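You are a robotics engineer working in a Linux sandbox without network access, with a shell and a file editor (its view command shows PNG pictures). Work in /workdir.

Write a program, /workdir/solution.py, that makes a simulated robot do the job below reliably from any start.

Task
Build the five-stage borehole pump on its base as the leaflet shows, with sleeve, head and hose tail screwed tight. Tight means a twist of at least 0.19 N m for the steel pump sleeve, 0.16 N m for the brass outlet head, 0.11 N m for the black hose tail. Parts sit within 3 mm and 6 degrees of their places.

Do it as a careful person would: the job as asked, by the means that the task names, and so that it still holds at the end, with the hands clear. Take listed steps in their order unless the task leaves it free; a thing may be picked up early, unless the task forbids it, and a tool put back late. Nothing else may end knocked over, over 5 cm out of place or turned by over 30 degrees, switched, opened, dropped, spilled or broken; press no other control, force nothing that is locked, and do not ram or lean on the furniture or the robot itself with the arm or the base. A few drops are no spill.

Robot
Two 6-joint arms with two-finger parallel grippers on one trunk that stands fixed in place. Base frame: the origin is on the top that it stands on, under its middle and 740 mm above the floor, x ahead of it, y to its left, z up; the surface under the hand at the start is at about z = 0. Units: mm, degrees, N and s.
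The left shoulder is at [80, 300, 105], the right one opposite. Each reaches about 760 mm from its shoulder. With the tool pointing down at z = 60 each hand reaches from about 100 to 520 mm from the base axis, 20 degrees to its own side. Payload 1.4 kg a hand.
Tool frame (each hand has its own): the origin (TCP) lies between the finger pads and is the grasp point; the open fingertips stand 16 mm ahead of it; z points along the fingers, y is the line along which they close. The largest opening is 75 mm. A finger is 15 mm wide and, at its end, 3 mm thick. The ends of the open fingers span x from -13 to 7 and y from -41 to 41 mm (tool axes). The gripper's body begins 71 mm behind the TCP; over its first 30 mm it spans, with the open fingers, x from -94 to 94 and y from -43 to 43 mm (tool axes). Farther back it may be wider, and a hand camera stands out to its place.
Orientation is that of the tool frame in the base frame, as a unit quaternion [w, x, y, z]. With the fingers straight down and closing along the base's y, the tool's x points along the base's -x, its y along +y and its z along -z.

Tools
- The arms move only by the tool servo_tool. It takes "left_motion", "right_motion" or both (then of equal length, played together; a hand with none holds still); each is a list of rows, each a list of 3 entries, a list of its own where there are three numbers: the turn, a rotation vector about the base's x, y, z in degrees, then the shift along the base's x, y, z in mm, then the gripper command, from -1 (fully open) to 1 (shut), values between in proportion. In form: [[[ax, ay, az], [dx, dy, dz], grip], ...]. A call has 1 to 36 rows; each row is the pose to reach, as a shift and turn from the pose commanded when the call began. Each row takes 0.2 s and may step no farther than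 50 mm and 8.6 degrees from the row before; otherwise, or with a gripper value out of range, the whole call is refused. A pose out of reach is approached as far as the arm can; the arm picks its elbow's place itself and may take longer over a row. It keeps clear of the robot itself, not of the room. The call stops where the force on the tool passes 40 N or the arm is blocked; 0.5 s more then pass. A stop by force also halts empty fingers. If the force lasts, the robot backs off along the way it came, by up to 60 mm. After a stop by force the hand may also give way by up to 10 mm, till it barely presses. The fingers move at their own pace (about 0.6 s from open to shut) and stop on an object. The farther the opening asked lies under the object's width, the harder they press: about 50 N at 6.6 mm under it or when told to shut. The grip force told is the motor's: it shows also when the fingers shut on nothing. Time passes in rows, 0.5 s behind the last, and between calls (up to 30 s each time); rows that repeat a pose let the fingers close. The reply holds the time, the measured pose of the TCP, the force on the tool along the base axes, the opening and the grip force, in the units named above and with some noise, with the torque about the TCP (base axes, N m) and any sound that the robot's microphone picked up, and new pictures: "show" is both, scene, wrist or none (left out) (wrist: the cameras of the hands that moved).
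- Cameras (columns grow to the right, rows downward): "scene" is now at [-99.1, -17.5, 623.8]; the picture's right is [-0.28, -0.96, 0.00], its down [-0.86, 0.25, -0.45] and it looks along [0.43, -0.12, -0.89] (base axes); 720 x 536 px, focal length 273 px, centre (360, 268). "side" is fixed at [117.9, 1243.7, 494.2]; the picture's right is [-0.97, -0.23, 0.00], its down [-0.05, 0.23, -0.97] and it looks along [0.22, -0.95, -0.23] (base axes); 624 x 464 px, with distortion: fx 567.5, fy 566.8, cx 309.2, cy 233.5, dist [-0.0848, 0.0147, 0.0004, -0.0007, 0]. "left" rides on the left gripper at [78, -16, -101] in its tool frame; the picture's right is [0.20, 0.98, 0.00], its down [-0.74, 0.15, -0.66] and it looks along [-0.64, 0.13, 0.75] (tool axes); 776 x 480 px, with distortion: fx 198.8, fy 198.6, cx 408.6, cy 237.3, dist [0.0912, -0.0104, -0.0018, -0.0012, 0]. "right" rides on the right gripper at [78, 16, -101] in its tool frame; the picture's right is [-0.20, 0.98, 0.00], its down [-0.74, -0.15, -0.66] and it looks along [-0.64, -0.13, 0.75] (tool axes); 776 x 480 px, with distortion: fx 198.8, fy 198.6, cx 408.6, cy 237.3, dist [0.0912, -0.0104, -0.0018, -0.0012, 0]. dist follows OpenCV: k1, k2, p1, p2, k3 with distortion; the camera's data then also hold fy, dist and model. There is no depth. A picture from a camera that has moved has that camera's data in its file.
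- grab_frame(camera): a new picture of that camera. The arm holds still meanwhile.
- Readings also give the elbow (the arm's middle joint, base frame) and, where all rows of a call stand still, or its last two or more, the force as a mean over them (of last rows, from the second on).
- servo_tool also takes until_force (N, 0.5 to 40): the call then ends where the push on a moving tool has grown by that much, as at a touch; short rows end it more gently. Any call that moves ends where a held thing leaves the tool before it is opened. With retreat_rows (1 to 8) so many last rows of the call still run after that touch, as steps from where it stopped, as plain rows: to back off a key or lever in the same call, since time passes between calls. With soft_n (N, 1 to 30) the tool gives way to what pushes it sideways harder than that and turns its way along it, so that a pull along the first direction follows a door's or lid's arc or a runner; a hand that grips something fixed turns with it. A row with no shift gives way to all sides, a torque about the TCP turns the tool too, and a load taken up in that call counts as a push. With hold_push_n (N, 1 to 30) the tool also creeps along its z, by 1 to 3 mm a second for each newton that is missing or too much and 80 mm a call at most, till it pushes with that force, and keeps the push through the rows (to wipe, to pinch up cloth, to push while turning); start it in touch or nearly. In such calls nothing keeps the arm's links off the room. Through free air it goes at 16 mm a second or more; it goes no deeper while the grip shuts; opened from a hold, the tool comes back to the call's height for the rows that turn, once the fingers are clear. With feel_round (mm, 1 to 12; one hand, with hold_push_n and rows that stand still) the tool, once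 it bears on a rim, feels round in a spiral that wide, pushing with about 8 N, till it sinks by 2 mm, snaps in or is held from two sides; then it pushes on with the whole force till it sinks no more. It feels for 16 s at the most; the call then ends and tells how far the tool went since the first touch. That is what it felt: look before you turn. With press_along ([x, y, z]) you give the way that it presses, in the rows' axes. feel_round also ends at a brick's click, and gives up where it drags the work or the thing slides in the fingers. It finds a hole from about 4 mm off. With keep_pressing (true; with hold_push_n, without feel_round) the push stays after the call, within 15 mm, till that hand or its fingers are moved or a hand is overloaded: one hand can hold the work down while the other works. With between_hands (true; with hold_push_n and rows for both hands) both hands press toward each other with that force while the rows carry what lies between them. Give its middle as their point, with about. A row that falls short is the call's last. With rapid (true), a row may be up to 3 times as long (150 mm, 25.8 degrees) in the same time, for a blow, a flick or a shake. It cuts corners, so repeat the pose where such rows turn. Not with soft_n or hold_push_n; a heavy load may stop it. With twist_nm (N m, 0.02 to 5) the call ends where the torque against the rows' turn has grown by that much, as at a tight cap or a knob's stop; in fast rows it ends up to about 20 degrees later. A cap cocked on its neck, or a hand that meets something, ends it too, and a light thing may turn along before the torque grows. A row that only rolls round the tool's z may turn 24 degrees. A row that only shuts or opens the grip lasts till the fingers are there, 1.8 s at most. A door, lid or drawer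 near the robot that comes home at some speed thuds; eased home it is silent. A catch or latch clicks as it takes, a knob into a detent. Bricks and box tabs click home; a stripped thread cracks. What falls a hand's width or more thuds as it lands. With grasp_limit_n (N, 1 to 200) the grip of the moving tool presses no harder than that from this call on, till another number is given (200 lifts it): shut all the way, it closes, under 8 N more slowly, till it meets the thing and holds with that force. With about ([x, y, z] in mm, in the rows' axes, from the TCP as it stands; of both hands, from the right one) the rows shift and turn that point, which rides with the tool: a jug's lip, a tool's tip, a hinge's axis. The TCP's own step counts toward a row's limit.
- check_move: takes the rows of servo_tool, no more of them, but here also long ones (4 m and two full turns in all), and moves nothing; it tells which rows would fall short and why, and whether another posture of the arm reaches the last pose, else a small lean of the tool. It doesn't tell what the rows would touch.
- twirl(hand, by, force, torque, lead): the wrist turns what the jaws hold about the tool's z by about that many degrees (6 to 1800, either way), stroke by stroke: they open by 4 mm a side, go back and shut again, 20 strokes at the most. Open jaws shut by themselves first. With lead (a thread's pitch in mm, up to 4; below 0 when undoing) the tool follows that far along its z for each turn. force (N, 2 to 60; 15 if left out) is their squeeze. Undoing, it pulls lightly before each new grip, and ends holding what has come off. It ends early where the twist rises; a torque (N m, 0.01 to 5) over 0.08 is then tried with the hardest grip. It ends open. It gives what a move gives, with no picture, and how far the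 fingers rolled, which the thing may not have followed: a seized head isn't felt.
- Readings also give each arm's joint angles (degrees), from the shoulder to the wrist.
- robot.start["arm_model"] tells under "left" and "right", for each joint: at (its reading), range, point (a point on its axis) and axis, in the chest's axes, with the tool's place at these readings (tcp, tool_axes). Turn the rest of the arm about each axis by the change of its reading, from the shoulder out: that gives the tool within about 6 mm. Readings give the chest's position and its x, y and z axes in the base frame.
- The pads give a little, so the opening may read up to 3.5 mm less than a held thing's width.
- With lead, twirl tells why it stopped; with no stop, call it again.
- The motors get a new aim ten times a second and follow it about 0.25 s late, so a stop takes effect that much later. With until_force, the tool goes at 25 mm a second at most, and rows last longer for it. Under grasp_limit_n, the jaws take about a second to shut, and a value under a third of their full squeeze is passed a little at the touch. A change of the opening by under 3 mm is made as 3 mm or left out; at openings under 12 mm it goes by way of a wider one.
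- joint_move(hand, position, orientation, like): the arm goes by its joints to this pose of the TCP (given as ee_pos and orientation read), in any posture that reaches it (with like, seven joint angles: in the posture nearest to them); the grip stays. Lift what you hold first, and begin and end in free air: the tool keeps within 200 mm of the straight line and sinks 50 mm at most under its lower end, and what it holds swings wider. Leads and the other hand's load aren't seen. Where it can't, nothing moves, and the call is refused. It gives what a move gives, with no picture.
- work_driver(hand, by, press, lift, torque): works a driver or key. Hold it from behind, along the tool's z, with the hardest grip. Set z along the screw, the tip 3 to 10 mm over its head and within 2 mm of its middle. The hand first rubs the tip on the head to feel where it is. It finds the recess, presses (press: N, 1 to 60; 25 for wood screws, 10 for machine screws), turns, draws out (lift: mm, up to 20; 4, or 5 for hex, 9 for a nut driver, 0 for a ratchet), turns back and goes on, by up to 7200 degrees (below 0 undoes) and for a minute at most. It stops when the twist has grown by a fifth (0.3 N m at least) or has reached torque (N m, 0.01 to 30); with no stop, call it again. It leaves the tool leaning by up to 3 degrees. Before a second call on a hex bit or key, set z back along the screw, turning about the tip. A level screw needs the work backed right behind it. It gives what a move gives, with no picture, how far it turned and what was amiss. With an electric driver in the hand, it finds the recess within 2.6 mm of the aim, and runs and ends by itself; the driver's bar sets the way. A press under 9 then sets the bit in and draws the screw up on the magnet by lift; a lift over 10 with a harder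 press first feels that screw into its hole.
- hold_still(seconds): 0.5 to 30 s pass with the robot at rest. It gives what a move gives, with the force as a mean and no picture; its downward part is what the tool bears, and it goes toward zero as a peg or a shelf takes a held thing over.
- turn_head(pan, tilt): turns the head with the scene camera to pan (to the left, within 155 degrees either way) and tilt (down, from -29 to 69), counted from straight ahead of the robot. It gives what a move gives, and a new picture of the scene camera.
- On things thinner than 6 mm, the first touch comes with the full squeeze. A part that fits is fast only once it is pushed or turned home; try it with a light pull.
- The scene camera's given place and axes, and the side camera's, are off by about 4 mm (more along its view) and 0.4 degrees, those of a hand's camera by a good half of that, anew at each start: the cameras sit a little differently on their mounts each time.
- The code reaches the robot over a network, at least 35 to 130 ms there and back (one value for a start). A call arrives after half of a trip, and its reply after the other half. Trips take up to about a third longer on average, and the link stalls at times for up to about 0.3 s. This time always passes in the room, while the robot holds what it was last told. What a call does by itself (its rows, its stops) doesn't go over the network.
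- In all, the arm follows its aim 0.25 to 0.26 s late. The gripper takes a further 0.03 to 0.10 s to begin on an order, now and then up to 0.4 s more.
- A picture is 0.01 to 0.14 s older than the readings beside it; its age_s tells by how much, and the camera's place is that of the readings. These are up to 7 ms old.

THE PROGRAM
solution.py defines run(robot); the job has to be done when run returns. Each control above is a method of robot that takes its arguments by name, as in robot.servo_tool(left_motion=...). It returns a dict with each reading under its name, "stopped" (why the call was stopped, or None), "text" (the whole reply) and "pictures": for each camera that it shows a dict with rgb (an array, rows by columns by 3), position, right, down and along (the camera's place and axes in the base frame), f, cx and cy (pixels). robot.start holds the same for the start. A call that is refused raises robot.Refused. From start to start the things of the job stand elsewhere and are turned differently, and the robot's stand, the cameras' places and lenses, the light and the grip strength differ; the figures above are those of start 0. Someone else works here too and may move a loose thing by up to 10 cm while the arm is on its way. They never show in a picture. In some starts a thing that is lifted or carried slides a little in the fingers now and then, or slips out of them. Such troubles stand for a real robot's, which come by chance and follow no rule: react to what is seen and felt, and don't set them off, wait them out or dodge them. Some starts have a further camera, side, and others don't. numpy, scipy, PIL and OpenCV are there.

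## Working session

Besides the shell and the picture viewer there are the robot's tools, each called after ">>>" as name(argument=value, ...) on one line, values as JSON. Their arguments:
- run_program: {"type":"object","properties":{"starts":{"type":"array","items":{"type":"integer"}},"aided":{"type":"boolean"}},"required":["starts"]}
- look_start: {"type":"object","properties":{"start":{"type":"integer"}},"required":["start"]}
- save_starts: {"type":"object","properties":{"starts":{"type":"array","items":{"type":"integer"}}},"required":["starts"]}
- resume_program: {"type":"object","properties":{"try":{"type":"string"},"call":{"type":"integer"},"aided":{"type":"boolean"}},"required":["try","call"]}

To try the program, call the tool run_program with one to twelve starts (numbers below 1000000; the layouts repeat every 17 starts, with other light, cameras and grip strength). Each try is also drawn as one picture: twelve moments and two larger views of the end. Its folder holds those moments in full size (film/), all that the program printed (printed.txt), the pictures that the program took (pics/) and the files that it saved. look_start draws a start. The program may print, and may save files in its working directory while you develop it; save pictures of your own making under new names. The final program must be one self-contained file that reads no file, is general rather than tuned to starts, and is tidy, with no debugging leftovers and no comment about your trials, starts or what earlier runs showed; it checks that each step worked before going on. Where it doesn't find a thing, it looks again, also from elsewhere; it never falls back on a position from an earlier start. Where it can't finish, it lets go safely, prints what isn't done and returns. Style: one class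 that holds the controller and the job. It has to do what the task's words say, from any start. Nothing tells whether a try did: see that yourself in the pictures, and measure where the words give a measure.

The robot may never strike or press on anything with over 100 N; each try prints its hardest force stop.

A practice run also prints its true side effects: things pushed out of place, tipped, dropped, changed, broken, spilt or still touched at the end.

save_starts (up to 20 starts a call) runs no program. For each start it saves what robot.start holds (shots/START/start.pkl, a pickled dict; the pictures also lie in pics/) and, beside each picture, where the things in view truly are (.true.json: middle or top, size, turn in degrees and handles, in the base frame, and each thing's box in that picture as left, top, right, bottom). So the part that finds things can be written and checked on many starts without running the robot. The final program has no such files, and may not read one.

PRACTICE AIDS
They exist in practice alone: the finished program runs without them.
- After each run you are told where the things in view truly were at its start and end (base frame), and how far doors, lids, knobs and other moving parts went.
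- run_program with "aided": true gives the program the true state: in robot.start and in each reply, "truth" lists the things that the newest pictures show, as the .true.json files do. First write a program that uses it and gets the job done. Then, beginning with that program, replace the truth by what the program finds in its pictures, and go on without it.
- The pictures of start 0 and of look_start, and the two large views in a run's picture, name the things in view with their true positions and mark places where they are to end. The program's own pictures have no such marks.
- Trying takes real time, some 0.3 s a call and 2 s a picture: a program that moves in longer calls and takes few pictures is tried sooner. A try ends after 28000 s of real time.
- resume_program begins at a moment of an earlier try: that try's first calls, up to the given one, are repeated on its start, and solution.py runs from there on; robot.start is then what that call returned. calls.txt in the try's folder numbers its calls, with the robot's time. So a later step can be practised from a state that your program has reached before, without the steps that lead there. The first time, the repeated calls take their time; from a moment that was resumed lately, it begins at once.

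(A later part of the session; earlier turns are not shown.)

```bash
cd /workdir; cat dev/src/b_vision.py
```

```text
# ---------------------------------------------------------------- pictures


def make_view(picture, frame=None):
    if frame is None:
        axes = np.array([picture["right"], picture["down"], picture["along"]], float).T
        frame = pose(picture["position"], Rotation.from_matrix(axes).as_matrix())
    rgb = np.asarray(picture["rgb"], np.float32)
    dist = picture.get("dist")
    return SimpleNamespace(rgb=rgb, frame=frame, hidden=np.zeros(rgb.shape[:2], np.uint8), tones=None, field=None,
                           focal=np.array([picture["f"], picture.get("fy") or picture["f"]]),
                           centre=np.array([picture["cx"], picture["cy"]]),
                           dist=np.zeros(5) if dist is None else np.array(dist, float))


def project(view, points):
    local = (np.asarray(points, float) - view.frame[:3, 3]) @ view.frame[:3, :3]
    depth = np.maximum(local[..., 2], 1.0)
    x, y = local[..., 0] / depth, local[..., 1] / depth
    k1, k2, p1, p2, k3 = view.dist
    r2 = np.minimum(x * x + y * y, 6.0)
    gain = 1 + r2 * (k1 + r2 * (k2 + r2 * k3)) + np.clip(2 * (p1 * y + p2 * x), -0.05, 0.05)
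    return np.stack([x * gain + p2 * r2, y * gain + p1 * r2], -1) * view.focal + view.centre


def rays(view, pixels):
    matrix = np.array([[view.focal[0], 0, view.centre[0]], [0, view.focal[1], view.centre[1]], [0, 0, 1]])
    flat = cv2.undistortPointsIter(np.asarray(pixels, float).reshape(-1, 1, 2), matrix, view.dist, None, None,
                                   (cv2.TERM_CRITERIA_COUNT, 20, 0))[:, 0]
    return (np.c_[flat, np.ones(len(flat))] @ view.frame[:3, :3].T).reshape(np.shape(pixels)[:-1] + (3,))


def on_level(view, pixels, level):
    ray = rays(view, pixels)
    return view.frame[:3, 3] + ray * (level - view.frame[2, 3]) / np.minimum(ray[..., 2:], -1e-3)


def sample(image, pixels):
    flat = np.asarray(pixels, np.float32).reshape(len(pixels), -1, 2)
    values = cv2.remap(image, flat, None, cv2.INTER_CUBIC, borderMode=cv2.BORDER_REPLICATE)
    return values.reshape(np.shape(pixels)[:-1] + image.shape[2:])


def cut(image, corner, size):
    """A window of the image, black where it overhangs."""
    shift = np.array([[1.0, 0, -corner[0]], [0, 1, -corner[1]]])
    return cv2.warpAffine(image, shift, tuple(map(int, size)), flags=cv2.INTER_NEAREST)


def visible(view, pixels):
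    rows, columns = view.hidden.shape
    cells = np.clip(np.round(pixels).astype(int), 0, [columns - 1, rows - 1])
    inside = (pixels > 4).all(-1) & (pixels < [columns - 5, rows - 5]).all(-1)
    return inside & (view.hidden[cells[..., 1], cells[..., 0]] == 0)


def paint(mask, view, points, margin=0, corner=(0, 0), value=1):
    """Fills the picture of the points' convex hull, and margin pixels round it."""
    points = points[apply(inv(view.frame), points)[:, 2] > 5]
    if len(points) > 2:
        hull = cv2.convexHull(np.round(np.clip(project(view, points) - corner, -9999, 9999)).astype(np.int32))
        cv2.fillConvexPoly(mask, hull, value)
        if margin:
            cv2.polylines(mask, [hull], True, value, 2 * margin)


def paint_part(mask, view, kind, frame, margin=0, corner=(0, 0), value=1):
    rings = rims(kind, frame)
    for pair in zip(rings, rings[1:]):
        paint(mask, view, np.vstack(pair), margin, corner, value)


def tones(view):
    """Brightness, redness and yellowness of each pixel, as log ratios to the bench's wood."""
    if view.tones is None:
        log = np.log(view.rgb + 8)
        raw = np.dstack([log.mean(2), log[..., 0] - log[..., 1], log[..., 1] - log[..., 2]])
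        pixels = project(view, np.mgrid[100:600:10, -560:500:10, 0:1].reshape(3, -1).T)
        pixels = pixels[visible(view, pixels)]
        seen = sample(raw, pixels) if len(pixels) > 50 else raw[::9, ::9].reshape(-1, 3)
        wood = np.array([4.8, 0.19, 0.2])
        for band in (0.09, 0.06, 0.04):
            like = (abs(seen - wood)[:, 1:] < band).all(1)
            wood = np.median(seen[like], 0) if like.sum() > 10 else wood
        view.tones = raw - wood.astype(np.float32)
    return view.tones


def coloured(view, kind):
    low, high = np.array(COLOURS[kind][:2], np.float32)
    beyond = np.maximum(np.maximum(low - tones(view), tones(view) - high), 0) / np.float32([0.1, 0.02, 0.02])
    return np.exp(-(beyond ** 2).sum(2))


def direction_code(double):
    return np.stack([double.real, double.imag, (double ** 2).real, (double ** 2).imag], -1).astype(np.float32) / 2 ** 0.5


def edge_field(view):
    """The picture's thin edges, each with its direction coded in four channels."""
    if view.field is None:
        image = cv2.GaussianBlur(tones(view) * np.float32([1, 1.5, 1.5]), (0, 0), 0.6)
        dx, dy = (cv2.Scharr(image, -1, *order, scale=1 / 32) for order in ((1, 0), (0, 1)))
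        double = (dx * dx - dy * dy).sum(2) + 2j * (dx * dy).sum(2)
        power = abs(double) + 1e-9
        rows, columns = np.indices(power.shape, np.float32)
        across = np.sqrt(double / power).astype(np.complex64)
        beside = np.maximum(*(cv2.remap(power, columns + side * across.real, rows + side * across.imag, cv2.INTER_LINEAR)
                              for side in (-1, 1)))
        strength = power / (power + 0.035 ** 2) * np.minimum(power / (beside + 1e-9), 1) ** 2 * (view.hidden == 0)
        view.field = cv2.GaussianBlur(direction_code(double / power) * strength[..., None], (0, 0), 0.6)
    return view.field


# ---------------------------------------------------------------- fitting models to pictures


def in_picture(view, rows, frame):
    """Of the edge points that the view shows: places, pixels and normals."""
    points = apply(frame, rows[:, :3])
    pixels = project(view, points)
    along = unit(project(view, points + 0.05 * rows[:, 3:] @ frame[:3, :3].T) - pixels)
    shown = visible(view, pixels)
    return points[shown], pixels[shown], along[shown][:, ::-1] * [1, -1]


def nearest_edges(view, pixels, normals, reach):
    """How far along each normal the best colour edge lies, and how clear it is (0 to 1)."""
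    offsets = np.arange(-np.ceil(reach) - 1, np.ceil(reach) + 1.1, 0.5)
    along = normals[:, ::-1] * [1, -1]
    spots = (pixels[:, None, None] + offsets[:, None, None] * normals[:, None, None]
             + np.array([-1, 0, 1])[:, None] * along[:, None, None])
    colours = sample(view.rgb, spots).mean(2)
    change = colours[:, 2:] - colours[:, :-2]
    grey = change.mean(2, keepdims=True)
    slope = np.sqrt(grey[..., 0] ** 2 + 2 * ((change - grey) ** 2).sum(2))
    left, mid, right = slope[:, :-2], slope[:, 1:-1], slope[:, 2:]
    place = offsets[2:-2] + 0.25 * np.clip((right - left) / np.maximum(2 * mid - left - right, 1e-6), -1, 1)
    clear = mid ** 2 / (mid ** 2 + 8.0 ** 2) * ((mid >= left) & (mid > right))
    best = np.argmax(clear * mid ** 0.3 * np.exp(-(place / reach) ** 2), 1)
    index = np.arange(len(pixels))
    return place[index, best], clear[index, best]


def fit(view, model, frame, prior, slack, reaches=(2.5, 2, 1.5, 1.5)):
    """Moves a model's frame till its edges lie on the picture's. slack: its likely offset from prior, per axis."""
    stiff = np.diag(1 / np.array(slack, float) ** 2)
    for k, reach in enumerate(reaches):
        if k % 2 == 0:
            rows = edges(model, view, frame)
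        points, pixels, normals = in_picture(view, rows, frame)
        if len(points) < 8:
            return SimpleNamespace(frame=prior, score=0.0, weight=stiff, loose=np.eye(6))
        gap, clear = nearest_edges(view, pixels, normals, reach)
        pull = ((project(view, points + 0.01 * np.eye(3)[:, None]) - pixels) * normals).sum(2).T / 0.01
        slopes = np.c_[pull, np.radians(np.cross(points - frame[:3, 3], pull))]
        drift, step = offset(frame, prior), np.zeros(6)
        for width in (1.0, 0.7, 0.5, 0.5):
            trust = 2 * clear / (1 + ((gap - slopes @ step) / (width * reach)) ** 2) ** 2
            weight = slopes.T @ (trust[:, None] * slopes) + stiff
            step = np.linalg.solve(weight, slopes.T @ (trust * gap) - stiff @ drift)
        frame = nudged(frame, step)
    score = np.sum(clear * np.exp(-((gap - slopes @ step) / 0.8) ** 2)) / max(len(gap), 0.3 * len(rows))
    loose = np.linalg.cholesky(inv(slopes.T @ slopes / len(gap) + 2 * stiff))
    return SimpleNamespace(frame=frame, score=score, weight=weight, loose=loose)


def match_map(view, model, frame, reach):
    """How well the model's edges match for each shift in the picture, up to reach pixels."""
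    rows = edges(model, view, frame)
    _, pixels, normals = in_picture(view, rows, frame)
    if len(pixels) < 8:
        return np.zeros((2 * reach + 1, 2 * reach + 1), np.float32)
    cells = np.round(pixels).astype(int)
    corner, size = cells.min(0), np.ptp(cells, axis=0) + 1
    stencil = np.zeros((size[1], size[0], 4), np.float32)
    np.add.at(stencil, tuple((cells - corner).T[::-1]), direction_code((normals @ [1, 1j]) ** 2))
    window = cut(edge_field(view), corner - reach, size + 2 * reach)
    return cv2.matchTemplate(window, stencil, cv2.TM_CCORR) / max(len(pixels), 0.6 * len(rows))


def find(view, model, prior, slack, turns=(np.zeros(3),), tries=4):
    """Searches round the prior frame for a model and fits the best matches."""
    anchor = edges(model, view, prior)[:, :3].mean(0)
    eye, sight = view.frame[:3, 3], apply(prior, anchor) - view.frame[:3, 3]
    far, spread = norm(sight), 2.5 * max(slack[:3])
    reach = int(spread / far * view.focal[0] * 1.2) + 2
    depths = 0 if slack[2] < 1 else min(int(spread / far / 0.025), 5)
    trials = []
    for turn in turns:
        for depth in np.arange(-depths, depths + 1) * 0.025:
            trial = pose(sight * depth) @ nudged(prior, np.r_[0, 0, 0, turn])
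            _, score, _, place = cv2.minMaxLoc(match_map(view, model, trial, reach))
            spot = apply(trial, anchor)
            ray = unit(rays(view, project(view, spot) + place - reach))
            length = (spot - eye)[2] / ray[2] if slack[2] < 1 else norm(spot - eye)
            trials.append((score, pose(eye + ray * length - spot) @ trial))
    trials.sort(key=lambda trial: -trial[0])

    def merit(found):
        return found.score - 0.004 * np.sum((offset(found.frame, prior) / slack) ** 2)

    best = max((fit(view, model, frame, prior, slack) for _, frame in trials[:3] + [(0, prior)]), key=merit)
    chance = np.random.default_rng(0)
    for _ in range(tries):  # parallel edges can trap a fit, so start again a few pixels off
        start = nudged(best.frame, best.loose @ chance.normal(size=6) * chance.uniform(0.5, 1.3))
        best = max(best, fit(view, model, start, prior, slack, (4, 3, 2, 1.5, 1.5)), key=merit)
    return best


def find_base(view):
    """The pump's base in a scene picture, or None."""
    brass = cv2.blur(coloured(view, "head"), (7, 7)) > 0.5
    _, _, stats, centres = cv2.connectedComponentsWithStats(brass.astype(np.uint8))
    spots = [on_level(view, centre, 55) * [1, 1, 0] for centre in centres[1:][stats[1:, 4] > 40]]
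    yaws = UP * np.arange(-20, 21, 5)[:, None]
    found = [find(view, shape(BARE_BASE), pose(spot), [12, 12, 0.1, 0.1, 0.1, 10], yaws)
             for spot in spots if 150 < spot[0] < 560 and abs(spot[1]) < 450]
    best = max(found, key=lambda result: result.score, default=None)
    return best.frame if best and best.score > 0.4 else None


def bare_wood(view):
    """Where the picture shows the bench's top, without specks of like colour elsewhere."""
    wood = (cv2.blur(coloured(view, "wood"), (3, 3)) > 0.4) & (view.hidden == 0)
    _, labels, stats, _ = cv2.connectedComponentsWithStats(wood.astype(np.uint8))
    return wood & (stats[labels, 4] > 400)


def find_furniture(view):
    """A mask of the big things round the bench in a scene picture, and posts along their fronts."""
    size = int(0.135 * view.focal[0]) | 1
    other = ~bare_wood(view) & (view.hidden == 0)
    big = cv2.morphologyEx(other.astype(np.uint8), cv2.MORPH_OPEN, np.ones((size, size), np.uint8))
    rows, columns = np.nonzero((big[:-1] > big[1:]) & (np.arange(big.shape[1]) % 6 == 0))
    fronts = on_level(view, np.c_[columns, rows], 0) if len(rows) else np.zeros((0, 3))
    return big, [(x + 30, y, 25, 260) for x, y, _ in fronts if 250 < x < 850 and abs(y) < 750]


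def colour_map(view, kind, colour, clutter, frame, reach):
    """The part's colour inside its outline less the clutter round it, for each shift."""
    pixels = np.clip(project(view, rims(kind, frame).reshape(-1, 3)), -100, 900)
    corner, size = pixels.min(0).astype(int) - 8, np.ptp(pixels, axis=0).astype(int) + 18
    inside = np.zeros(size[::-1], np.uint8)
    paint_part(inside, view, kind, frame, corner=corner)
    rim = cv2.dilate(inside, np.ones((13, 13), np.uint8)) - cv2.dilate(inside, np.ones((5, 5), np.uint8))
    within, around = (cv2.matchTemplate(cut(image, corner - reach, size + 2 * reach),
                                        np.float32(mask / max(mask.sum(), 1)), cv2.TM_CCORR)
                      for image, mask in ((colour, inside), (clutter, rim)))
    return np.minimum(within / COLOURS[kind][2], 1) - 1.5 * np.maximum(around - 0.25, 0)


def spot_parts(view, kind, lies, region, clutter):
    """Likely parts of this kind on the bench, within a region of the picture."""
    colour = coloured(view, kind) * (view.hidden == 0) * (1 - 0.7 * coloured(view, "wood"))
    size = int(1.2 * radius(kind) * view.focal[0] / view.frame[2, 3]) | 1
    share = cv2.blur(colour, (size, size)) * region * (cv2.blur(clutter, (4 * size + 1,) * 2) < 0.75)
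    found = []
    for _ in range(20):
        _, most, _, pixel = cv2.minMaxLoc(share)
        if most < 0.33 * COLOURS[kind][2]:
            break
        cv2.circle(share, pixel, size + 1, 0, -1)
        reach, trials = int(size * max(1, height(kind) / radius(kind) / 2)) + 2, []
        for lie in lies:
            level = middle(kind, resting(kind, (0, 0), lie))[2]
            frame = resting(kind, on_level(view, pixel, level), lie)
            scores = colour_map(view, kind, colour, clutter, frame, reach)
            scores += 1.5 * match_map(view, lone(kind), frame, reach)
            _, score, _, place = cv2.minMaxLoc(scores)
            frame = resting(kind, on_level(view, np.add(pixel, place) - reach, level), lie)
            trials.append(SimpleNamespace(kind=kind, frame=frame, lie=lie, score=score))
        found.append(max(trials, key=lambda trial: trial.score))
        paint_part(share, view, kind, found[-1].frame, value=0)
    return found
```

```bash
cd /workdir; cat dev/src/c_arm.py; cat dev/trail.py dev/mk.sh dev/x1.py dev/show.py
```

```text
# ---------------------------------------------------------------- the arms

FRICTION_LAG = np.array([0.38, 1.2, 1.15, 1.17, 0.85, 0.72])  # degrees that each joint trails its command
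PARKED = np.array([-15.0, -45, 100, 55, 90, 0])
PAD = np.array([1.0, 0, 8])  # where the pads take hold, in the tool frame
FULL_OPENING = 75.0

# A finger's outline as the hand's camera sees it: x, thickness, z.
FINGER_EDGE = np.array([(-30.7, 0.6, -16), (-15.2, -0.2, 2.1), (-3.9, -0.2, 14.2), (5.9, 0, 14.7),
                        (6.9, 2.3, 14.3), (7.05, 7.1, -12.8), (7.2, 12.05, -25.3)])
FINGER_KNEE = np.vstack([box([7.2], [0, 7.2], [-13]), box([-31], [0, 7.2], [-16])])
FINGER_BLOCKS = (np.vstack([box([7, -4], [0, 2.5], [14.7]), box([-15], [0], [2]), FINGER_KNEE]),
                 np.vstack([FINGER_KNEE, box([7.5, -45], [0, 24], [-50]), box([7.5, -94], [0, 24], [-62])]))
BODY_BLOCKS = (box([-94, -48, -2], [-68, -23, 23, 68], [-62, -100]), box([-74, -14], [-30, 30], [-100, -150, -200]))


def make_arm(name, start):
    model = start["arm_model"][name]
    chest = pose(start["chest position"], Rotation.from_matrix(np.transpose(start["chest axes"])).as_matrix())
    real = norm(model["axis"], axis=1) > 0.5
    tool = pose(model["tcp"], Rotation.from_matrix(np.transpose(model["tool_axes"])).as_matrix())
    arm = SimpleNamespace(name=name, real=real, zero=np.array(model["at"])[real], tool=chest @ tool,
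                          limits=np.array(model["range"])[real], points=apply(chest, np.array(model["point"])[real]),
                          axes=unit(np.array(model["axis"])[real]) @ chest[:3, :3].T,
                          offsets=np.zeros(6), shift=np.zeros(3), sights=[],
                          sag=np.zeros(6), empty_sag=np.zeros(6), grip=-1.0, held=None)
    read_arm(arm, start)
    arm.aim = arm.joints.copy()
    arm.mount = inv(chain(arm, arm.joints)[0]) @ make_view(start["pictures"][name]).frame
    return arm


def read_arm(arm, reply):
    """Takes the joint angles from the tool's pose, which is told more finely than they are."""
    angles = np.array(reply[arm.name + "_joint angles"])[arm.real]
    axes = Rotation.from_quat(np.roll(reply[arm.name + "_orientation"], -1)).as_matrix()
    exact = solve(arm, pose(reply[arm.name + "_ee_pos"], axes), angles)
    arm.joints = angles if exact is None or abs(exact - angles).max() > 1 else exact
    arm.opening = reply[arm.name + "_opening"]


def chain(arm, joints):
    """The tool's frame, and each joint's place and axis, by the arm's own model."""
    frame, places, axes = np.eye(4), [], []
    for point, axis, turn in zip(arm.points, arm.axes, joints - arm.zero):
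        places.append(frame[:3, :3] @ point + frame[:3, 3])
        axes.append(frame[:3, :3] @ axis)
        turned = rot(axis * turn)
        frame = frame @ pose(point - turned @ point, turned)
    return frame @ arm.tool, np.array(places), np.array(axes)


def solve(arm, target, joints):
    for _ in range(20):
        tool, places, axes = chain(arm, joints)
        error = np.r_[target[:3, 3] - tool[:3, 3], 200 * cv2.Rodrigues(target[:3, :3] @ tool[:3, :3].T)[0][:, 0]]
        if norm(error) < 0.03:
            return joints
        slopes = np.c_[np.cross(axes, tool[:3, 3] - places), 200 * axes].T
        step = np.degrees(np.linalg.solve(slopes.T @ slopes + 25 * np.eye(6), slopes.T @ error))
        joints = joints + step * min(1, 30 / abs(step).max())
    return None


def tool_at(arm, joints=None):
    """Where the tool truly is at these readings."""
    return pose(arm.shift) @ chain(arm, (arm.joints if joints is None else joints) + arm.offsets)[0]


def joints_for(arm, target, near=None, margin=4.0):
    """The readings at which the tool is truly at the target, or None if it is out of reach."""
    if near is None:
        wrist = apply(target, (-44, 0, -166)) - arm.points[0]
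        if not 60 < norm(wrist[:2]) < 600:
            return None
        near = np.array([bearing(wrist) * np.sign(arm.axes[0][2]), 10, 100, 30, 90, 0])
    joints = solve(arm, pose(-arm.shift) @ target, near + arm.offsets)
    if joints is None:
        return None
    joints = joints - arm.offsets
    inside = (joints > arm.limits[:, 0] + margin).all() and (joints < arm.limits[:, 1] - margin).all()
    return joints if inside and joints[2] > 20 + margin else None


def calibrate(arm):
    """Fits the joints' offsets to where the hand's camera was found to be."""
    def misfit(guess):
        arm.offsets, arm.shift = guess[:6], np.r_[guess[6:], 0]
        errors = [root @ offset(seen, tool_at(arm, joints) @ arm.mount @ anchor)
                  for joints, anchor, seen, root in arm.sights]
        return np.r_[np.concatenate(errors), guess / [1.5, 1.5, 1.5, 4, 4, 4, 10, 10]]

    misfit(least_squares(misfit, np.r_[arm.offsets, arm.shift[:2]], loss="soft_l1", f_scale=2).x)


def hand_blocks(arm, opening):
    """Convex blocks that make up the hand, in the tool frame; the camera and its stalk come last."""
    fingers = [block * [1, side, 1] + [0, side * opening / 2, 0] for block in FINGER_BLOCKS for side in (-1, 1)]
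    camera = apply(arm.mount, box([-14, 14], [-14, 14], [-32, 4]))
    stalk = np.vstack([apply(arm.mount, box([-6, 6], [-6, 6], [-20])), box([-20], [-8, 8], [-135, -115])])
    return fingers + list(BODY_BLOCKS) + [camera, stalk]


def link_blocks(arm):
    """Blocks round the arm's foot and links, in the base frame."""
    places = chain(arm, arm.joints + arm.offsets)[1] + arm.shift
    ball = 48 * unit(box([-1, 0, 1], [-1, 0, 1], [-1, 0, 1]))
    foot = places[0] * [1, 1, 0]
    links = [np.vstack([first + ball, last + ball]) for first, last in zip(places, places[1:])]
    return links + [foot + box([-42, 42], [-105, 105], [0, 20])]


def filled(block):
    """The block's corners and points between them."""
    return np.vstack([block[:, None] * share + block * (1 - share) for share in (0, 0.25, 0.5)]).reshape(-1, 3)


@lru_cache(None)
def sparse(corners):
    points = filled(np.reshape(corners, (-1, 3)))
    return np.vstack([np.reshape(corners, (-1, 3)), points[np.unique(points // 22, axis=0, return_index=True)[1]]])


def hand_points(arm, opening):
    return np.vstack([sparse(tuple(block.ravel())) for block in hand_blocks(arm, round(opening))])


def clearance(points, posts):
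    """The least gap between the points and upright posts, given as x, y, radius, top."""
    beside = norm(points[:, None, :2] - posts[:, :2], axis=2) - posts[:, 2]
    above = points[:, 2:] - posts[:, 3]
    return np.where((beside > 0) & (above > 0), np.hypot(beside, above), np.maximum(beside, above)).min()



# ======================= practice only =======================
import pickle,time,sys,traceback,copy
np.set_printoptions(precision=2,suppress=True,linewidth=220)
KIND={'strainer ring':'strainer','orange stage impeller':'impeller','grey diffuser':'diffuser','white bearing spider':'spider','red check valve':'valve','steel pump sleeve':'sleeve','brass outlet head':'head','black hose tail':'tail'}
LOG=dict(views=[],finds=[],calls=[],marks=[])
QUIET=[False]
_find=find
def find(view,model,prior,slack,turns=(np.zeros(3),),tries=4):
    r=_find(view,model,prior,slack,turns,tries)
    if hasattr(view,'no'):
        LOG['finds'].append(dict(view=view.no,frame=view.frame.copy(),hidden=cv2.imencode('.png',view.hidden)[1],model=model,prior=prior.copy(),slack=slack,turns=turns,tries=tries,res=r))
        if not QUIET[0]: print('   find',len(LOG['finds'])-1,'v',view.no,view.cam,'fingers' if model.fixed is not None else model.shown[-1][0],round(r.score,2),offset(r.frame,prior))
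    return r
class Spy:
    def __init__(s,robot): s.r=robot;s.start=robot.start;s.n=0;s.truth=None;s.clock=0
    def __getattr__(s,name):
        def f(**k):
            o=getattr(s.r,name)(**k);s.n+=1;s.last=o;s.clock=o.get('clock',s.clock)
            if o.get('truth') is not None and o.get('pictures'): s.truth=o['truth']
            LOG['calls'].append((name,k,{a:b for a,b in o.items() if a not in('pictures','text')}))
            if o.get('stopped'): print('   STOPPED',s.n,o['stopped'])
            for line in o.get('text','').splitlines():
                if 'sound' in line or 'heard' in line or 'microphone' in line: print('   SOUND',s.n,line)
            return o
        return f
class Dev(PumpBuilder):
    def look(s,arm=None):
        v=super().look(arm);v.no=len(LOG['views']);v.cam=arm.name if arm else 'scene'
        LOG['views'].append(dict(png=cv2.imencode('.png',v.rgb.astype(np.uint8))[1] if not getattr(s,'jpg',1) else cv2.imencode('.jpg',v.rgb.astype(np.uint8),[1,97,cv2.IMWRITE_JPEG_SAMPLING_FACTOR,cv2.IMWRITE_JPEG_SAMPLING_FACTOR_444])[1],cam=v.cam,call=s.robot.n,frame=v.frame.copy(),focal=v.focal,centre=v.centre,dist=v.dist,hidden=cv2.imencode('.png',v.hidden)[1],truth=s.robot.truth,built=list(s.built),base=s.base))
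        return v
    def say(s,*a): print(f'[{s.robot.n} {s.robot.clock:.0f}s]',*a,flush=True)
    def state(s,arm,t=''):
        p=s.part_at(arm) if arm.held else tool_at(arm)
        s.say(t,arm.name,p[:3,3]-s.base[:3,3],'tilt',np.degrees(p[:2,2]) if arm.held else '','F',s.reply[arm.name+'_force'],s.reply[arm.name+'_moment'],'open',arm.opening,'lag',arm.aim-arm.sag-arm.joints)
    def true(s,new=False):
        if new: s.look()
        T=[t for t in s.robot.truth or [] if norm(np.array(t['centre'][:2])-s.base[:2,3])<30]
        s.say('TRUE',[(KIND.get(t['name'],t['name'])[:4],t['centre'][:2],t['foot_top_z'],t['yaw'],t['tilt']) for t in sorted(T,key=lambda t:t['centre'][2])][-3:])
    def keep(s,tag,**more):
        pickle.dump(({k:v for k,v in s.__dict__.items() if k not in('robot','reply')},more),open(f'state_{tag}.pkl','wb'));s.say('kept',tag)
    def load(s,path):
        d,more=pickle.load(open(path,'rb'));s.__dict__.update(d);return more
def run(robot):
    sys.stdout=open('out.txt','w',buffering=1)
    d=Dev(Spy(robot));t=time.time();c=time.process_time()
    try: experiment(d) if 'experiment' in globals() else d.build()
    except Exception: print(traceback.format_exc())
    finally:
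        pickle.dump(LOG,open('log.pkl','wb'));print('real',round(time.time()-t),'cpu',round(time.process_time()-c))
#!/bin/sh
# mk.sh [final | dev | EXPERIMENT.py]
cd /workdir/dev
cat src/a_*.py src/b_*.py src/c_*.py src/d_*.py > sol.py
case "$1" in
 final) cp sol.py ../solution.py;;
 dev) cat sol.py trail.py > ../solution.py;;
 "") ;;
 *) cat sol.py trail.py $1 > ../solution.py;;
esac
python3 -m py_compile sol.py ../solution.py
def experiment(s):
    s.prepare()
    for a in s.arms: s.say(a.name,len(a.sights),a.offsets,a.shift,a.mount[:3,3])
    s.say(s.base[:3,3]);s.keep('prep')
    for kind,seat in STEPS[:3]:
        s.park();s.survey()
        w=s.plan(kind,seat);a=w.arm;s.say(kind,a.name,w.pitch,w.cost,w.part.frame[:3,3])
        ok=s.pick(w);s.state(a,f'picked {ok}')
        if not ok: return
        eyes=s.bring(a);s.state(a,'over');s.true();s.keep(kind,arm=a.name)
        top=s.top()
        for z in (top-6,top-16,top-26):
            s.glide(a,s.tool_for(a,z),pace=3,free=False);s.state(a,f'to {z}')
        if kind=='impeller':
            for sw in (10,20,30,15,0,-10,-20,-30,-15,0):
                if s.astray(a)[1]<top-21: break
                s.glide(a,s.tool_for(a,top-26,sw),pace=8,free=False);s.state(a,f'swing {sw}')
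        for e in eyes: s.look(e)
        s.true()
        if s.astray(a)[1]>top-20: return
        low=max(seat,50 if kind=='strainer' else 0)
        for z in (low+60,low+30,low+15,low+5,low,low-5):
            s.glide(a,s.tool_for(a,z),pace=8,free=False);s.state(a,f'to {z}')
        for e in eyes: s.look(e)
        s.true()
        s.let_go(a);s.back_off(a);s.state(a,'off');s.look(a);s.true()
        s.built.append((kind,seat))
"""show.py RUN COLS SIZE item...   item: fN (find N overlay), vN[:span[:z]] (view N round the pump), wN (whole view)"""
import sys,pickle,glob,numpy as np,cv2
from sol import *
from mont import mont
np.set_printoptions(precision=2,suppress=True,linewidth=200)
def load(run): return pickle.load(open(glob.glob(f'/workdir/runs/{run}*/log.pkl')[0] if not glob.glob(f'/workdir/runs/{run}/log.pkl') else f'/workdir/runs/{run}/log.pkl','rb'))
def view_of(L,n,f=None):
    d=L['views'][n];e=f or d
    return SimpleNamespace(rgb=cv2.imdecode(d['png'],1).astype(np.float32),frame=e['frame'].copy(),hidden=cv2.imdecode(e['hidden'],0),tones=None,field=None,focal=d['focal'],centre=d['centre'],dist=d['dist'])
def zoom(view,centre,span,size,pts=(),text='',mask=False):
    C=view.frame[:3,3];a=unit(np.array(centre)-C);r=unit(np.cross(a,UP));d=np.cross(a,r);D=norm(centre-C)
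    g=(np.arange(size)-size/2)*span/size;px=project(view,centre+g[None,:,None]*r+g[:,None,None]*d)
    im=np.clip(255*(np.clip(sample(view.rgb,px),0,255)/255)**.8,0,255).astype(np.uint8)[...,::-1].copy()
    if mask: im[cv2.Canny((sample(view.hidden.astype(np.float32),px)>.5).astype(np.uint8)*255,50,100)>0]=(255,200,0)
    for k,p in enumerate(pts):
        q=p-C;z=q@a
        for u,v in zip(q@r/z*D*size/span+size/2,q@d/z*D*size/span+size/2): cv2.circle(im,(int(u*16),int(v*16)),14,[(0,255,0),(255,0,255),(255,255,0)][k%3],-1,cv2.LINE_AA,4)
    cv2.putText(im,text,(3,14),0,.5,(0,255,255),1)
    return im
def draw(L,it,size):
    p=it[1:].split(':');n=int(p[0])
    if it[0]=='f':
        f=L['finds'][n];v=view_of(L,f['view'],f);F=f['res'].frame;P=in_picture(v,edges(f['model'],v,F),F)[0]
        A=apply(F,edges(f['model'],v,F)[:,:3]);c=(A.min(0)+A.max(0))/2
        return zoom(v,c,float(p[1]) if len(p)>1 else max(np.ptp(A,axis=0).max()*1.35,60),size,[P],f"{it} v{f['view']} {f['res'].score:.2f}",True)
    v=view_of(L,n);d=L['views'][n]
    if it[0]=='w':
        im=v.rgb[...,::-1].astype(np.uint8);im=im if d['cam']=='scene' else im[::-1,::-1]
        return cv2.resize(im,None,fx=size/480,fy=size/480)
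    top=max(z+height(k) for k,z in d['built'])
    return zoom(v,d['base'][:3,3]+UP*(float(p[2]) if len(p)>2 else top),float(p[1]) if len(p)>1 else 90,size,(),it+' '+d['cam'])
if __name__=='__main__':
    L=load(sys.argv[1]);mont([draw(L,it,int(sys.argv[3])) for it in sys.argv[4:]],int(sys.argv[2]),'/workdir/pics/a.png')
```

```bash
cd /workdir; cat dev/src/d_job.py
```

```text
# ---------------------------------------------------------------- the job

# How each part is held: the pads' height on it, its width there, and the tool's pitches, best first.
GRIPS = {
    "strainer": (24, 60, (42, 36, 50)),
    "impeller": (19, 16, (36, 44, 52)),
    "diffuser": (13.5, 54, (36, 44, 50)),
    "spider": (11.5, 54, (36, 44, 50)),
    "sleeve": (75, 60, (60, 70, 80, 90, 100)),
    "head": (14, 60, (42, 36, 50)),
    "valve": (22, 10, (40, 34, 48)),
    "tail": (30, 22, (44, 36, 52)),
}
STAGE = 19.0
STEPS = ([("strainer", 31.0)]
         + [(kind, SHAFT_FOOT + STAGE * k) for k in range(5) for kind in ("impeller", "diffuser")]
         + [("spider", SHAFT_FOOT + 5 * STAGE), ("sleeve", 61.0), ("head", 180.0), ("valve", 208.0), ("tail", 208.0)])
SWING = {"impeller": 32, "sleeve": 30, "head": 30, "tail": 30}  # least turn each way that fitting a part needs
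DETOURS = np.array([(0, 0, 0, 0, 0, 0), (0, -7, 0, 0, 0, 0), (0, -15, 0, 0, 0, 0), (0, -25, 20, 0, 0, 0),
                    (0, -28, 0, 0, 0, 0), (0, -45, 25, 0, 0, 0)], float)


def hold(kind, pitch):
    """The tool's frame in the frame of the part that it holds."""
    return pose(UP * GRIPS[kind][0] - leaning(pitch) @ PAD, leaning(pitch))


def jaws(opening):
    return float(np.clip(1 - 2 * opening / FULL_OPENING, -1, 1))


def approach_opening(kind):
    return min(GRIPS[kind][1] + 20, FULL_OPENING)


def footprint(part):
    """Upright posts that enclose a loose part."""
    kind = part.kind
    if part.lie in ("up", "down"):
        return [(*part.frame[:2, 3], radius(kind) + 2, height(kind))]
    spots = apply(part.frame, UP * np.linspace(0, height(kind), 2 + int(height(kind) / 30))[:, None])
    return [(*spot[:2], radius(kind) + 2, 2 * radius(kind)) for spot in spots]


class PumpBuilder:
    def __init__(self, robot):
        self.robot = robot
        self.arms = [make_arm(name, robot.start) for name in ("left", "right")]
        self.reply = robot.start
        self.base = None
        self.built = list(BARE_BASE)
        self.parts = []
        self.furniture = []

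    # ------------------------------------------------------------ moving

    def call(self, tool, **arguments):
        self.reply = getattr(self.robot, tool)(**arguments)
        for arm in self.arms:
            read_arm(arm, self.reply)
        return self.reply

    def play(self, commands, **options):
        """Sends each arm its list of joint commands as tool rows. False if the robot stopped early."""
        count = max(len(rows) for _, rows in commands)
        tracks = [np.array([arm.aim] + rows + rows[-1:] * (count - len(rows))) for arm, rows in commands]
        parts = np.ones(count, int)
        for (arm, _), track in zip(commands, tracks):
            tools = [chain(arm, joints)[0] for joints in track]
            steps = np.array([offset(last, first) for first, last in zip(tools, tools[1:])])
            need = np.maximum(norm(steps[:, :3], axis=1) / 45, norm(steps[:, 3:], axis=1) / 7.8)
            parts = np.maximum(parts, np.ceil(need).astype(int))
        tracks = [[first + (last - first) * k / n for first, last, n in zip(track, track[1:], parts) for k in range(1, n + 1)]
                  for track in tracks]
        for first in range(0, parts.sum(), 36):
            motions = {}
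            for (arm, _), track in zip(commands, tracks):
                start, rows = chain(arm, arm.aim)[0], track[first:first + 36]
                steps = [offset(chain(arm, joints)[0], start) for joints in rows]
                motions[arm.name + "_motion"] = [[step[3:].tolist(), step[:3].tolist(), arm.grip] for step in steps]
                arm.aim = rows[-1]
            if self.call("servo_tool", **motions, **options)["stopped"]:
                for arm, _ in commands:
                    arm.aim = arm.joints + arm.sag
                return False
        return True

    def drive(self, paths, pace=32.0, free=True):
        """Moves arms through joint waypoints, leading each joint by its friction. pace: mm a row."""
        commands, leads = [], []
        for arm, path in paths:
            rows, last, reached, lead = [], arm.joints, arm.joints, np.zeros(6)
            for goal in path:
                moves = abs(goal - reached) > 0.1
                lead = np.where(moves, FRICTION_LAG * np.sign(goal - reached), lead)
                reached = np.where(moves, goal, reached)
                step = offset(chain(arm, goal)[0], chain(arm, last)[0])
                count = int(max(norm(step[:3]), 5 * norm(step[3:]), 4 * abs(goal - last).max()) / pace) + 1
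                shares = list(np.arange(1, count + 1) / count)
                if goal is path[-1] and pace > 12:
                    shares.insert(-1, 1 - 0.3 / count)
                rows += [last + (goal - last) * share + lead + arm.sag for share in shares]
                last = goal
            commands.append((arm, rows + rows[-1:]))
            leads.append(lead)
        done = self.play(commands)
        for (arm, _), lead in zip(paths, leads) if free and done else ():
            miss = (arm.aim - arm.sag - lead - arm.joints) * (lead != 0)
            arm.sag = arm.sag + miss - 0.6 * np.clip(miss, -0.3, 0.3)
        return done

    def straight(self, arm, targets):
        """Joint waypoints that take the tool along straight lines through the targets, or None."""
        path, last, joints = [], tool_at(arm), arm.joints
        for target in targets:
            step = offset(target, last)
            count = int(max(norm(step[:3]) / 25, norm(step[3:]) / 8)) + 1
            for k in range(1, count + 1):
                joints = joints_for(arm, nudged(last, step * k / count), joints, margin=1.5)
                if joints is None:
                    return None
                path.append(joints)
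            last = target
        return path

    def glide(self, arm, *targets, pace=16.0, free=True):
        path = self.straight(arm, targets)
        return path is not None and self.drive([(arm, path)], pace, free)

    def set_jaws(self, arm, opening):
        arm.grip = jaws(opening)
        self.play([(arm, [arm.aim] * 3)])

    def posts(self, without=None):
        """Everything that stands on the bench, as upright posts."""
        posts = [(*(arm.points[0] + arm.shift)[:2], 62, 165) for arm in self.arms] + [(0, 0, 55, 700)] + self.furniture
        if self.base is not None:
            spot = self.base[:2, 3]
            posts += [(*spot, 78, 12), (*spot, 41, 32)] + [(*spot, radius(kind) + 1, z + height(kind)) for kind, z in self.built[1:]]
            posts.append((*spot, 33, SHAFT_FOOT))
        return np.array(posts + [post for part in self.parts if part is not without for post in footprint(part)])

    def body(self, arm, joints, opening):
        """Points on the hand, on what it holds and on the forearm."""
        tool, places, _ = chain(arm, joints + arm.offsets)
        points = [apply(tool, hand_points(arm, opening))]
        points += [place + 45 * np.vstack([np.eye(3), -np.eye(3)]) for place in (places[2:4].mean(0), *places[3:5])]
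        if arm.held:
            points.append(rims(arm.held.kind, tool @ arm.held.frame)[:, ::3].reshape(-1, 3))
        return np.vstack(points) + arm.shift

    def room(self, arm, joints, posts, opening=None):
        points = self.body(arm, joints, arm.opening if opening is None else opening)
        return min(clearance(points, posts), points[:, 2].min() + 10)

    def route(self, arm, goal):
        """The shortest of a few ways to the goal that keeps clear of everything."""
        posts, start = self.posts(), arm.joints
        enough = min(22, self.room(arm, start, posts) - 1, self.room(arm, goal, posts) - 1)
        ways = [[start, start + out, goal + back, goal] for out in DETOURS for back in DETOURS]
        ways = [np.clip(way, arm.limits[:, 0] + 1, arm.limits[:, 1] - 1) for way in ways]
        best = (-np.inf, None)
        for way in sorted(ways, key=lambda way: norm(np.diff(way, axis=0), axis=1).sum()):
            least = np.inf
            for first, last in zip(way, way[1:]):
                for joints in np.linspace(first, last, int(abs(last - first).max() / 3) + 2)[1:]:
                    least = min(least, self.room(arm, joints, posts))
                    if least <= best[0]:
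                        break
            if least > best[0]:
                best = (least, [last for first, last in zip(way, way[1:]) if abs(last - first).max() > 0] or [goal])
            if least >= enough:
                break
        return best[1]

    def travel(self, *goals):
        return self.drive([(arm, self.route(arm, goal)) for arm, goal in goals])

    def park(self, *arms):
        away = [(arm, PARKED) for arm in arms or self.arms if abs(arm.joints - PARKED).max() > 4]
        if away:
            self.travel(*away)

    # ------------------------------------------------------------ looking

    def look(self, arm=None):
        """A new picture of a hand's camera or the scene's, with the robot masked out."""
        name = arm.name if arm else "scene"
        picture = self.robot.grab_frame(camera=name)["pictures"][name]
        view = make_view(picture, tool_at(arm) @ arm.mount if arm else None)
        for other in self.arms:
            blocks = [apply(tool_at(other), filled(block)) for block in hand_blocks(other, other.opening)]
            for block in blocks[:-2] if other is arm else blocks + link_blocks(other):
                paint(view.hidden, view, block, 2)
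        return view

    def find_fingers(self, arm):
        """Corrects the camera's mount by where it sees the fingers."""
        view = self.look(arm)
        view.frame, view.hidden = arm.mount, 0 * view.hidden
        sides = [strokes(FINGER_EDGE * [1, side, 1] + [0, side * arm.opening / 2, 0], 1.2) for side in (-1, 1)]
        found = find(view, SimpleNamespace(fixed=np.vstack(sides)), np.eye(4), [2.5, 2.5, 2.5, 0.05, 0.05, 0.05])
        if found.score > 0.5:
            arm.mount = inv(found.frame) @ arm.mount

    def facing(self, arm):
        return bearing(self.base[:3, 3] - arm.points[0])

    def learn_arm(self, arm):
        """Looks at the base from several poses, to find how far the arm's joints are off their readings."""
        looks = [(150, 170, 30, 0), (80, 130, 42, -35), (80, 130, 42, 35), (200, 75, 30, 0), (70, 110, 55, 0),
                 (75, 195, 32, 0), (170, 200, 30, 25), (170, 200, 30, -25), (110, 200, 35, 0)]
        for back, level, pitch, swing in looks:
            if len(arm.sights) >= 6:
                break
            toward = self.facing(arm) + swing
            spot = self.base[:3, 3] - back * heading(toward) + UP * level
            options = [joints_for(arm, pose(spot, rot(UP * toward) @ leaning(pitch + more))) for more in (0, 8, 16)]
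            enough = 20 if arm.sights else 45
            options = [joints for joints in options if joints is not None and self.room(arm, joints, self.posts()) > enough]
            if not options:
                continue
            self.travel((arm, options[0]))
            view = self.look(arm)
            for part in self.parts:
                paint_part(view.hidden, view, part.kind, part.frame)
            anchor = self.base @ pose(UP * 50)
            model = shape([(kind, z - 50) for kind, z in BARE_BASE])
            if len(arm.sights) < 2:
                tilts = box([-5, 0, 5], [-5, 0, 5], [-5, 0, 5])
                found = find(view, model, anchor, [18, 18, 18, 5, 5, 5], tilts, 12)
            else:
                found = find(view, model, anchor, [6, 6, 6, 2, 2, 2], tries=8)
            if found.score > 0.42:
                spread = inv(found.weight) + np.diag([1, 1, 1, 0.3, 0.3, 0.3]) ** 2
                arm.sights.append((arm.joints, inv(view.frame) @ found.frame, anchor, np.linalg.cholesky(inv(spread)).T))
                calibrate(arm)
        self.park(arm)

    def survey(self, view=None):
        """Brings the map of loose parts up to date from a picture of the bench."""
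        view = view or self.look()
        for kind, z in self.built:
            paint_part(view.hidden, view, kind, self.base @ pose(UP * z), 1)
        paint(view.hidden, view, apply(self.base, box([-57, 57], [-57, 57], [0, 8])))
        paint(view.hidden, view, box([-60, 50], [-50, 50], [0, 50]))
        big, self.furniture = find_furniture(view)
        clutter = np.where(view.hidden, 0.3, ~bare_wood(view)).astype(np.float32)
        ground = on_level(view, np.mgrid[:view.rgb.shape[0]:4, :view.rgb.shape[1]:4].transpose(1, 2, 0)[..., ::-1], 10)
        near = np.min([norm(ground[..., :2] - arm.points[0][:2], axis=2) for arm in self.arms], 0) < 700
        near &= (ground[..., 0] > 20) & (abs(ground[..., 1]) < 660)
        region = cv2.resize(near.astype(np.uint8), None, fx=4, fy=4)[:big.shape[0], :big.shape[1]] * (1 - big)
        needed = [kind for kind, _ in STEPS[len(self.built) - 2:]]
        found = []
        for kind in sorted(set(needed)):
            lies = ["up", *range(0, 180, 10)] if kind == "sleeve" else ["up"]
            found += spot_parts(view, kind, lies, region, clutter)
        self.candidates = found
        parts = []
        for part in sorted(found, key=lambda part: -part.score - (part.kind == "sleeve")):
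            spot = middle(part.kind, part.frame)[None] * [1, 1, 0]
            apart = all(clearance(spot, np.array(footprint(other))) > 0.5 * radius(part.kind) for other in parts)
            if apart and part.score > 0.9 and sum(other.kind == part.kind for other in parts) < needed.count(part.kind):
                parts.append(part)
        self.parts = parts

    # ------------------------------------------------------------ picking

    def over_base(self, arm, level, swing=0.0):
        """The frame of a part on the pump's axis, turned to suit this arm."""
        return pose(self.base[:3, 3] + UP * level) @ spun(self.facing(arm) + swing)

    def top(self):
        return max(z + height(kind) for kind, z in self.built)

    def can_fit(self, arm, kind, pitch, seat):
        swing = SWING.get(kind, 0)
        poses = [(self.top() + 22, 0), (seat, 0), (seat, -swing), (seat, swing)]
        if kind == "impeller":
            poses += [(self.top(), -swing), (self.top(), swing)]
        return all(joints_for(arm, self.over_base(arm, *where) @ hold(kind, pitch)) is not None for where in poses)

    def grasps(self, part, choices):
        """Ways to take the part, each with its cost. choices: (arm, pitch, cost)."""
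        posts, opening = self.posts(without=part), approach_opening(part.kind)
        rise = max(40, rims(part.kind, part.frame)[..., 2].max() - apply(part.frame, UP * GRIPS[part.kind][0])[2] + 32)
        ways = []
        for arm, pitch, cost in choices:
            hand = hand_points(arm, opening)
            for flip in (np.eye(4), pose(UP * height("sleeve"), rot([180, 0, 0])))[:1 + (part.kind == "sleeve")]:
                for spin in range(0, 360, 10):
                    grip = flip @ spun(spin) @ hold(part.kind, pitch)
                    tool = part.frame @ grip
                    points = apply(tool, hand)
                    if points[:, 2].min() < 1 or points[hand[:, 2] < -30, 2].min() < 7 or clearance(points, posts) < 2:
                        continue
                    low = joints_for(arm, tool)
                    high = None if low is None else joints_for(arm, pose(UP * rise) @ tool, low)
                    if high is None:
                        continue
                    room = min(clearance(self.body(arm, joints, opening), posts) for joints in (low, high))
                    lopsided = 0 if part.lie == "up" else 60 * abs(tool[2, 1])
                    strain = max(abs(low[3]) - 70, 0) + abs(low[4] - 90) / 6 + abs(low[5]) / 10 + max(50 - high[2], 0) / 3
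                    if room > 2:
                        ways.append(SimpleNamespace(arm=arm, part=part, pitch=pitch, grip=grip, high=high, rise=rise,
                                                    cost=cost + strain + lopsided + 3 * max(16 - room, 0)))
        return ways

    def locate(self, arm, part, slack):
        """Where the hand's camera sees the part, or None."""
        view = self.look(arm)
        upright = part.lie in ("up", "down")
        model = shape([(part.kind, -height(part.kind) / 2)])
        centre = pose(UP * height(part.kind) / 2)
        turns = UP * np.array([0] if upright or slack < 5 else [-8, -4, 0, 4, 8])[:, None]
        found = find(view, model, part.frame @ centre, [slack, slack, 3, 0.5, 0.5, 0.01 if upright else slack / 2], turns)
        return found.frame @ inv(centre) if found.score > 0.4 else None

    def pick(self, way):
        """Takes the part and lifts it. False, with the hand empty and above the bench, if that fails."""
        arm, part = way.arm, way.part
        arm.grip = jaws(FULL_OPENING)
        self.travel((arm, way.high))
        for slack in (10, 4, 4):
            seen = self.locate(arm, part, slack)
            if seen is None:
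                return False
            part.frame = seen
            above = pose(UP * way.rise) @ seen @ way.grip
            if norm(offset(above, tool_at(arm))[:2]) < 5:
                break
            self.glide(arm, above)
        grasp = part.frame @ way.grip
        arm.grip = jaws(approach_opening(part.kind))
        self.glide(arm, pose(UP * 18) @ grasp, pose(UP * 6) @ grasp)
        for _ in range(3):
            self.glide(arm, grasp, pace=4)
            miss = offset(tool_at(arm), grasp)
            if norm(miss[:2]) < 2.2 and abs(miss[2]) < 1.8:
                break
            self.glide(arm, pose(UP * 8) @ grasp)
        arm.empty_sag = arm.sag
        self.set_jaws(arm, 0)
        if abs(arm.opening - GRIPS[part.kind][1] + 1.5) > 4:
            self.set_jaws(arm, FULL_OPENING)
            self.glide(arm, above)
            return False
        self.parts.remove(part)
        arm.held = SimpleNamespace(kind=part.kind, frame=inv(way.grip))
        self.glide(arm, pose(UP * 15) @ grasp, pace=6)
        self.glide(arm, above)
        return True

    # ------------------------------------------------------------ fitting

    def part_at(self, arm):
        return tool_at(arm) @ arm.held.frame

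    def tool_for(self, arm, level, swing=0.0, aside=(0, 0)):
        """The tool's frame that puts the held part upright on the pump's axis."""
        return pose((*aside, 0)) @ self.over_base(arm, level, swing) @ inv(arm.held.frame)

    def check_hold(self, arm, view, slack):
        """Corrects the part's place in the hand by the hand's own picture."""
        expected = self.part_at(arm)
        found = find(view, lone(arm.held.kind), expected, [slack, slack, slack, slack, slack, 0.01], tries=8)
        if found.score > 0.35:
            arm.held.frame = inv(tool_at(arm)) @ found.frame
        return found

    def watch_pose(self, watcher, arm, level):
        """Joints at which the other hand's camera sees the seat from the side, or None."""
        posts = self.posts()
        hand = hand_points(arm, FULL_OPENING)
        worker = np.vstack([apply(self.tool_for(arm, level + rise, swing), hand)
                            for rise, swing in ((20, 0), (0, -32), (0, 32), (-60, 0))])
        side = np.sign(self.facing(watcher) - self.facing(arm))
        for far in (170, 210, 260, 330):
            for apart in (90, 75, 105, 60):
                for askew, pitch in ((32, 48), (-32, 48), (32, 58), (0, 48)):
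                    sight = self.facing(arm) + side * apart
                    axes = rot(UP * (sight - side * askew)) @ leaning(pitch)
                    camera = self.base[:3, 3] + UP * (level + 0.25 * far) - far * heading(sight)
                    joints = joints_for(watcher, pose(camera - axes @ watcher.mount[:3, 3], axes))
                    if joints is None or self.room(watcher, joints, posts) < 30:
                        continue
                    if norm(self.body(watcher, joints, FULL_OPENING)[::3, None] - worker[::3], axis=2).min() > 45:
                        return joints
        return None

    def mark(self, kind):
        """What a part of this kind is lined up with."""
        if kind in ("strainer", "impeller", "diffuser", "spider"):
            shown = [part for part in self.built if part[0] == "shaft"]
        elif kind == "sleeve":
            shown = self.built[-4:]
        else:
            shown = [part for part in self.built if part[0] == ("sleeve" if kind == "head" else "head")]
        hiding = [part for part in self.built[-3:] if part not in shown]
        return shape(*([(name, z - self.top()) for name, z in parts] for parts in (shown, hiding)))

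    def sight(self, arm, eyes):
        """Measures the held part against the top of the pump, and corrects the arm by that. True if it was seen."""
        kind, top = arm.held.kind, self.base @ pose(UP * self.top())
        weight, pull, seen = np.diag(1 / np.array([3, 3, 3, 1.5, 1.5, 0.01]) ** 2), np.zeros(6), 0
        for eye in eyes:
            view = self.look(eye)
            if eye is arm:
                part = self.check_hold(arm, view, 2)
            else:
                part = find(view, lone(kind), self.part_at(arm), [3, 3, 3, 1.5, 1.5, 0.01], tries=8)
            paint_part(view.hidden, view, kind, part.frame, 2)
            view.field = None
            mark = find(view, self.mark(kind), top, [3, 3, 3, 0.5, 0.5, 0.01], tries=8)
            if part.score > 0.35 and mark.score > 0.35:
                ray = np.r_[unit(top[:3, 3] - view.frame[:3, 3]), 0, 0, 0]
                spread = inv(part.weight) + inv(mark.weight) + 4 * np.outer(ray, ray) + np.diag([0.15, 0.15, 0.3, 0.3, 0.3, 9]) ** 2
                weight += inv(spread)
                pull += inv(spread) @ offset(top @ inv(mark.frame) @ part.frame, self.part_at(arm))
                seen += 1
        step = np.linalg.solve(weight, pull)
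        arm.held.frame = inv(tool_at(arm)) @ nudged(self.part_at(arm), np.r_[0, 0, 0, step[3:]])
        arm.shift = arm.shift + step[:3]
        return seen == len(eyes)

    def astray(self, arm):
        """How far the held part's foot is beside the pump's axis, and its height."""
        place = self.part_at(arm)[:3, 3] - self.base[:3, 3]
        return norm(place[:2]), place[2]

    def line_up(self, arm, level, within):
        """Comes down to this height over and over, till the part stops near enough to the axis."""
        for _ in range(5):
            goal = self.straight(arm, [self.tool_for(arm, level)])[-1]
            above = self.straight(arm, [self.tool_for(arm, level + 8)])[-1]
            self.drive([(arm, [above + np.where(above > goal, 0.5, -0.5)])], 16)
            self.drive([(arm, [goal])], 3)
            if self.astray(arm)[0] < within:
                break

    def bring(self, arm):
        """Takes the held part to just above the pump, lined up with it."""
        watcher = self.arms[arm is self.arms[0]]
        self.check_hold(arm, self.look(arm), 2.5)
        top = self.top()
        before = pose(-75 * heading(self.facing(arm))) @ self.tool_for(arm, top + 20)
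        post = self.watch_pose(watcher, arm, top)
        self.travel((arm, joints_for(arm, before)), *([] if post is None else [(watcher, post)]))
        self.check_hold(arm, self.look(arm), 2.5)
        self.glide(arm, self.tool_for(arm, top + 18))
        eyes = [arm] if post is None else [arm, watcher]
        self.sight(arm, eyes)
        self.line_up(arm, top + 5, 1.5)
        self.sight(arm, eyes)
        if self.astray(arm)[0] > 0.6:
            self.line_up(arm, top + 3, 0.6)
        return eyes

    def let_go(self, arm):
        kind = arm.held.kind
        arm.sag, arm.held = arm.empty_sag, None
        self.play([(arm, [arm.joints + arm.sag])])
        self.set_jaws(arm, min(GRIPS[kind][1] + 24, FULL_OPENING))

    def back_off(self, arm):
        tool = tool_at(arm)
        back = -unit(tool[:3, 2] * [1, 1, 0])
        self.glide(arm, pose(UP * 4 + back * 20) @ tool, pose(UP * 14 + back * 75) @ tool)

    def prepare(self):
        self.drive([(arm, [PARKED]) for arm in self.arms])
        for arm in self.arms:
            self.find_fingers(arm)
        self.call("turn_head", pan=0, tilt=54)
        view = self.look()
        self.base = find_base(view)
        self.survey(view)
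        for arm in self.arms:
            self.learn_arm(arm)

    def plan(self, kind, seat):
        choices = [(arm, pitch, 6 * rank + norm(self.base[:2, 3] - arm.points[0][:2]) / 40) for arm in self.arms
                   for rank, pitch in enumerate(GRIPS[kind][2]) if self.can_fit(arm, kind, pitch, seat)]
        ways = [way for part in self.parts if part.kind == kind for way in self.grasps(part, choices)]
        return min(ways, key=lambda way: way.cost, default=None)


def run(robot):
    PumpBuilder(robot).build()
```

```bash
cd /workdir; cat runs/008_start10/out.txt; ls runs/008_start10; ls start0 start0/pics; ls shots/0 shots/0/pics; nproc; free -g
```

```text
calls.txt
film
film.png
log.pkl
pics
printed.txt
solution.py
state_prep.pkl
state_strainer.pkl
start0:
pics

start0/pics:
000_left.json
000_left.png
000_right.json
000_right.png
000_scene.json
000_scene.png
000_side.json
000_side.png
shots/0:
pics
start.pkl

shots/0/pics:
000_left.json
000_left.png
000_left.true.json
000_right.json
000_right.png
000_right.true.json
000_scene.json
000_scene.png
000_scene.true.json
000_side.json
000_side.png
000_side.true.json
2
               total        used        free      shared  buff/cache   available
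Mem:               3           0           3           0           0           3
Swap:              0           0           0cat: runs/008_start10/out.txt: No such file or directory
```

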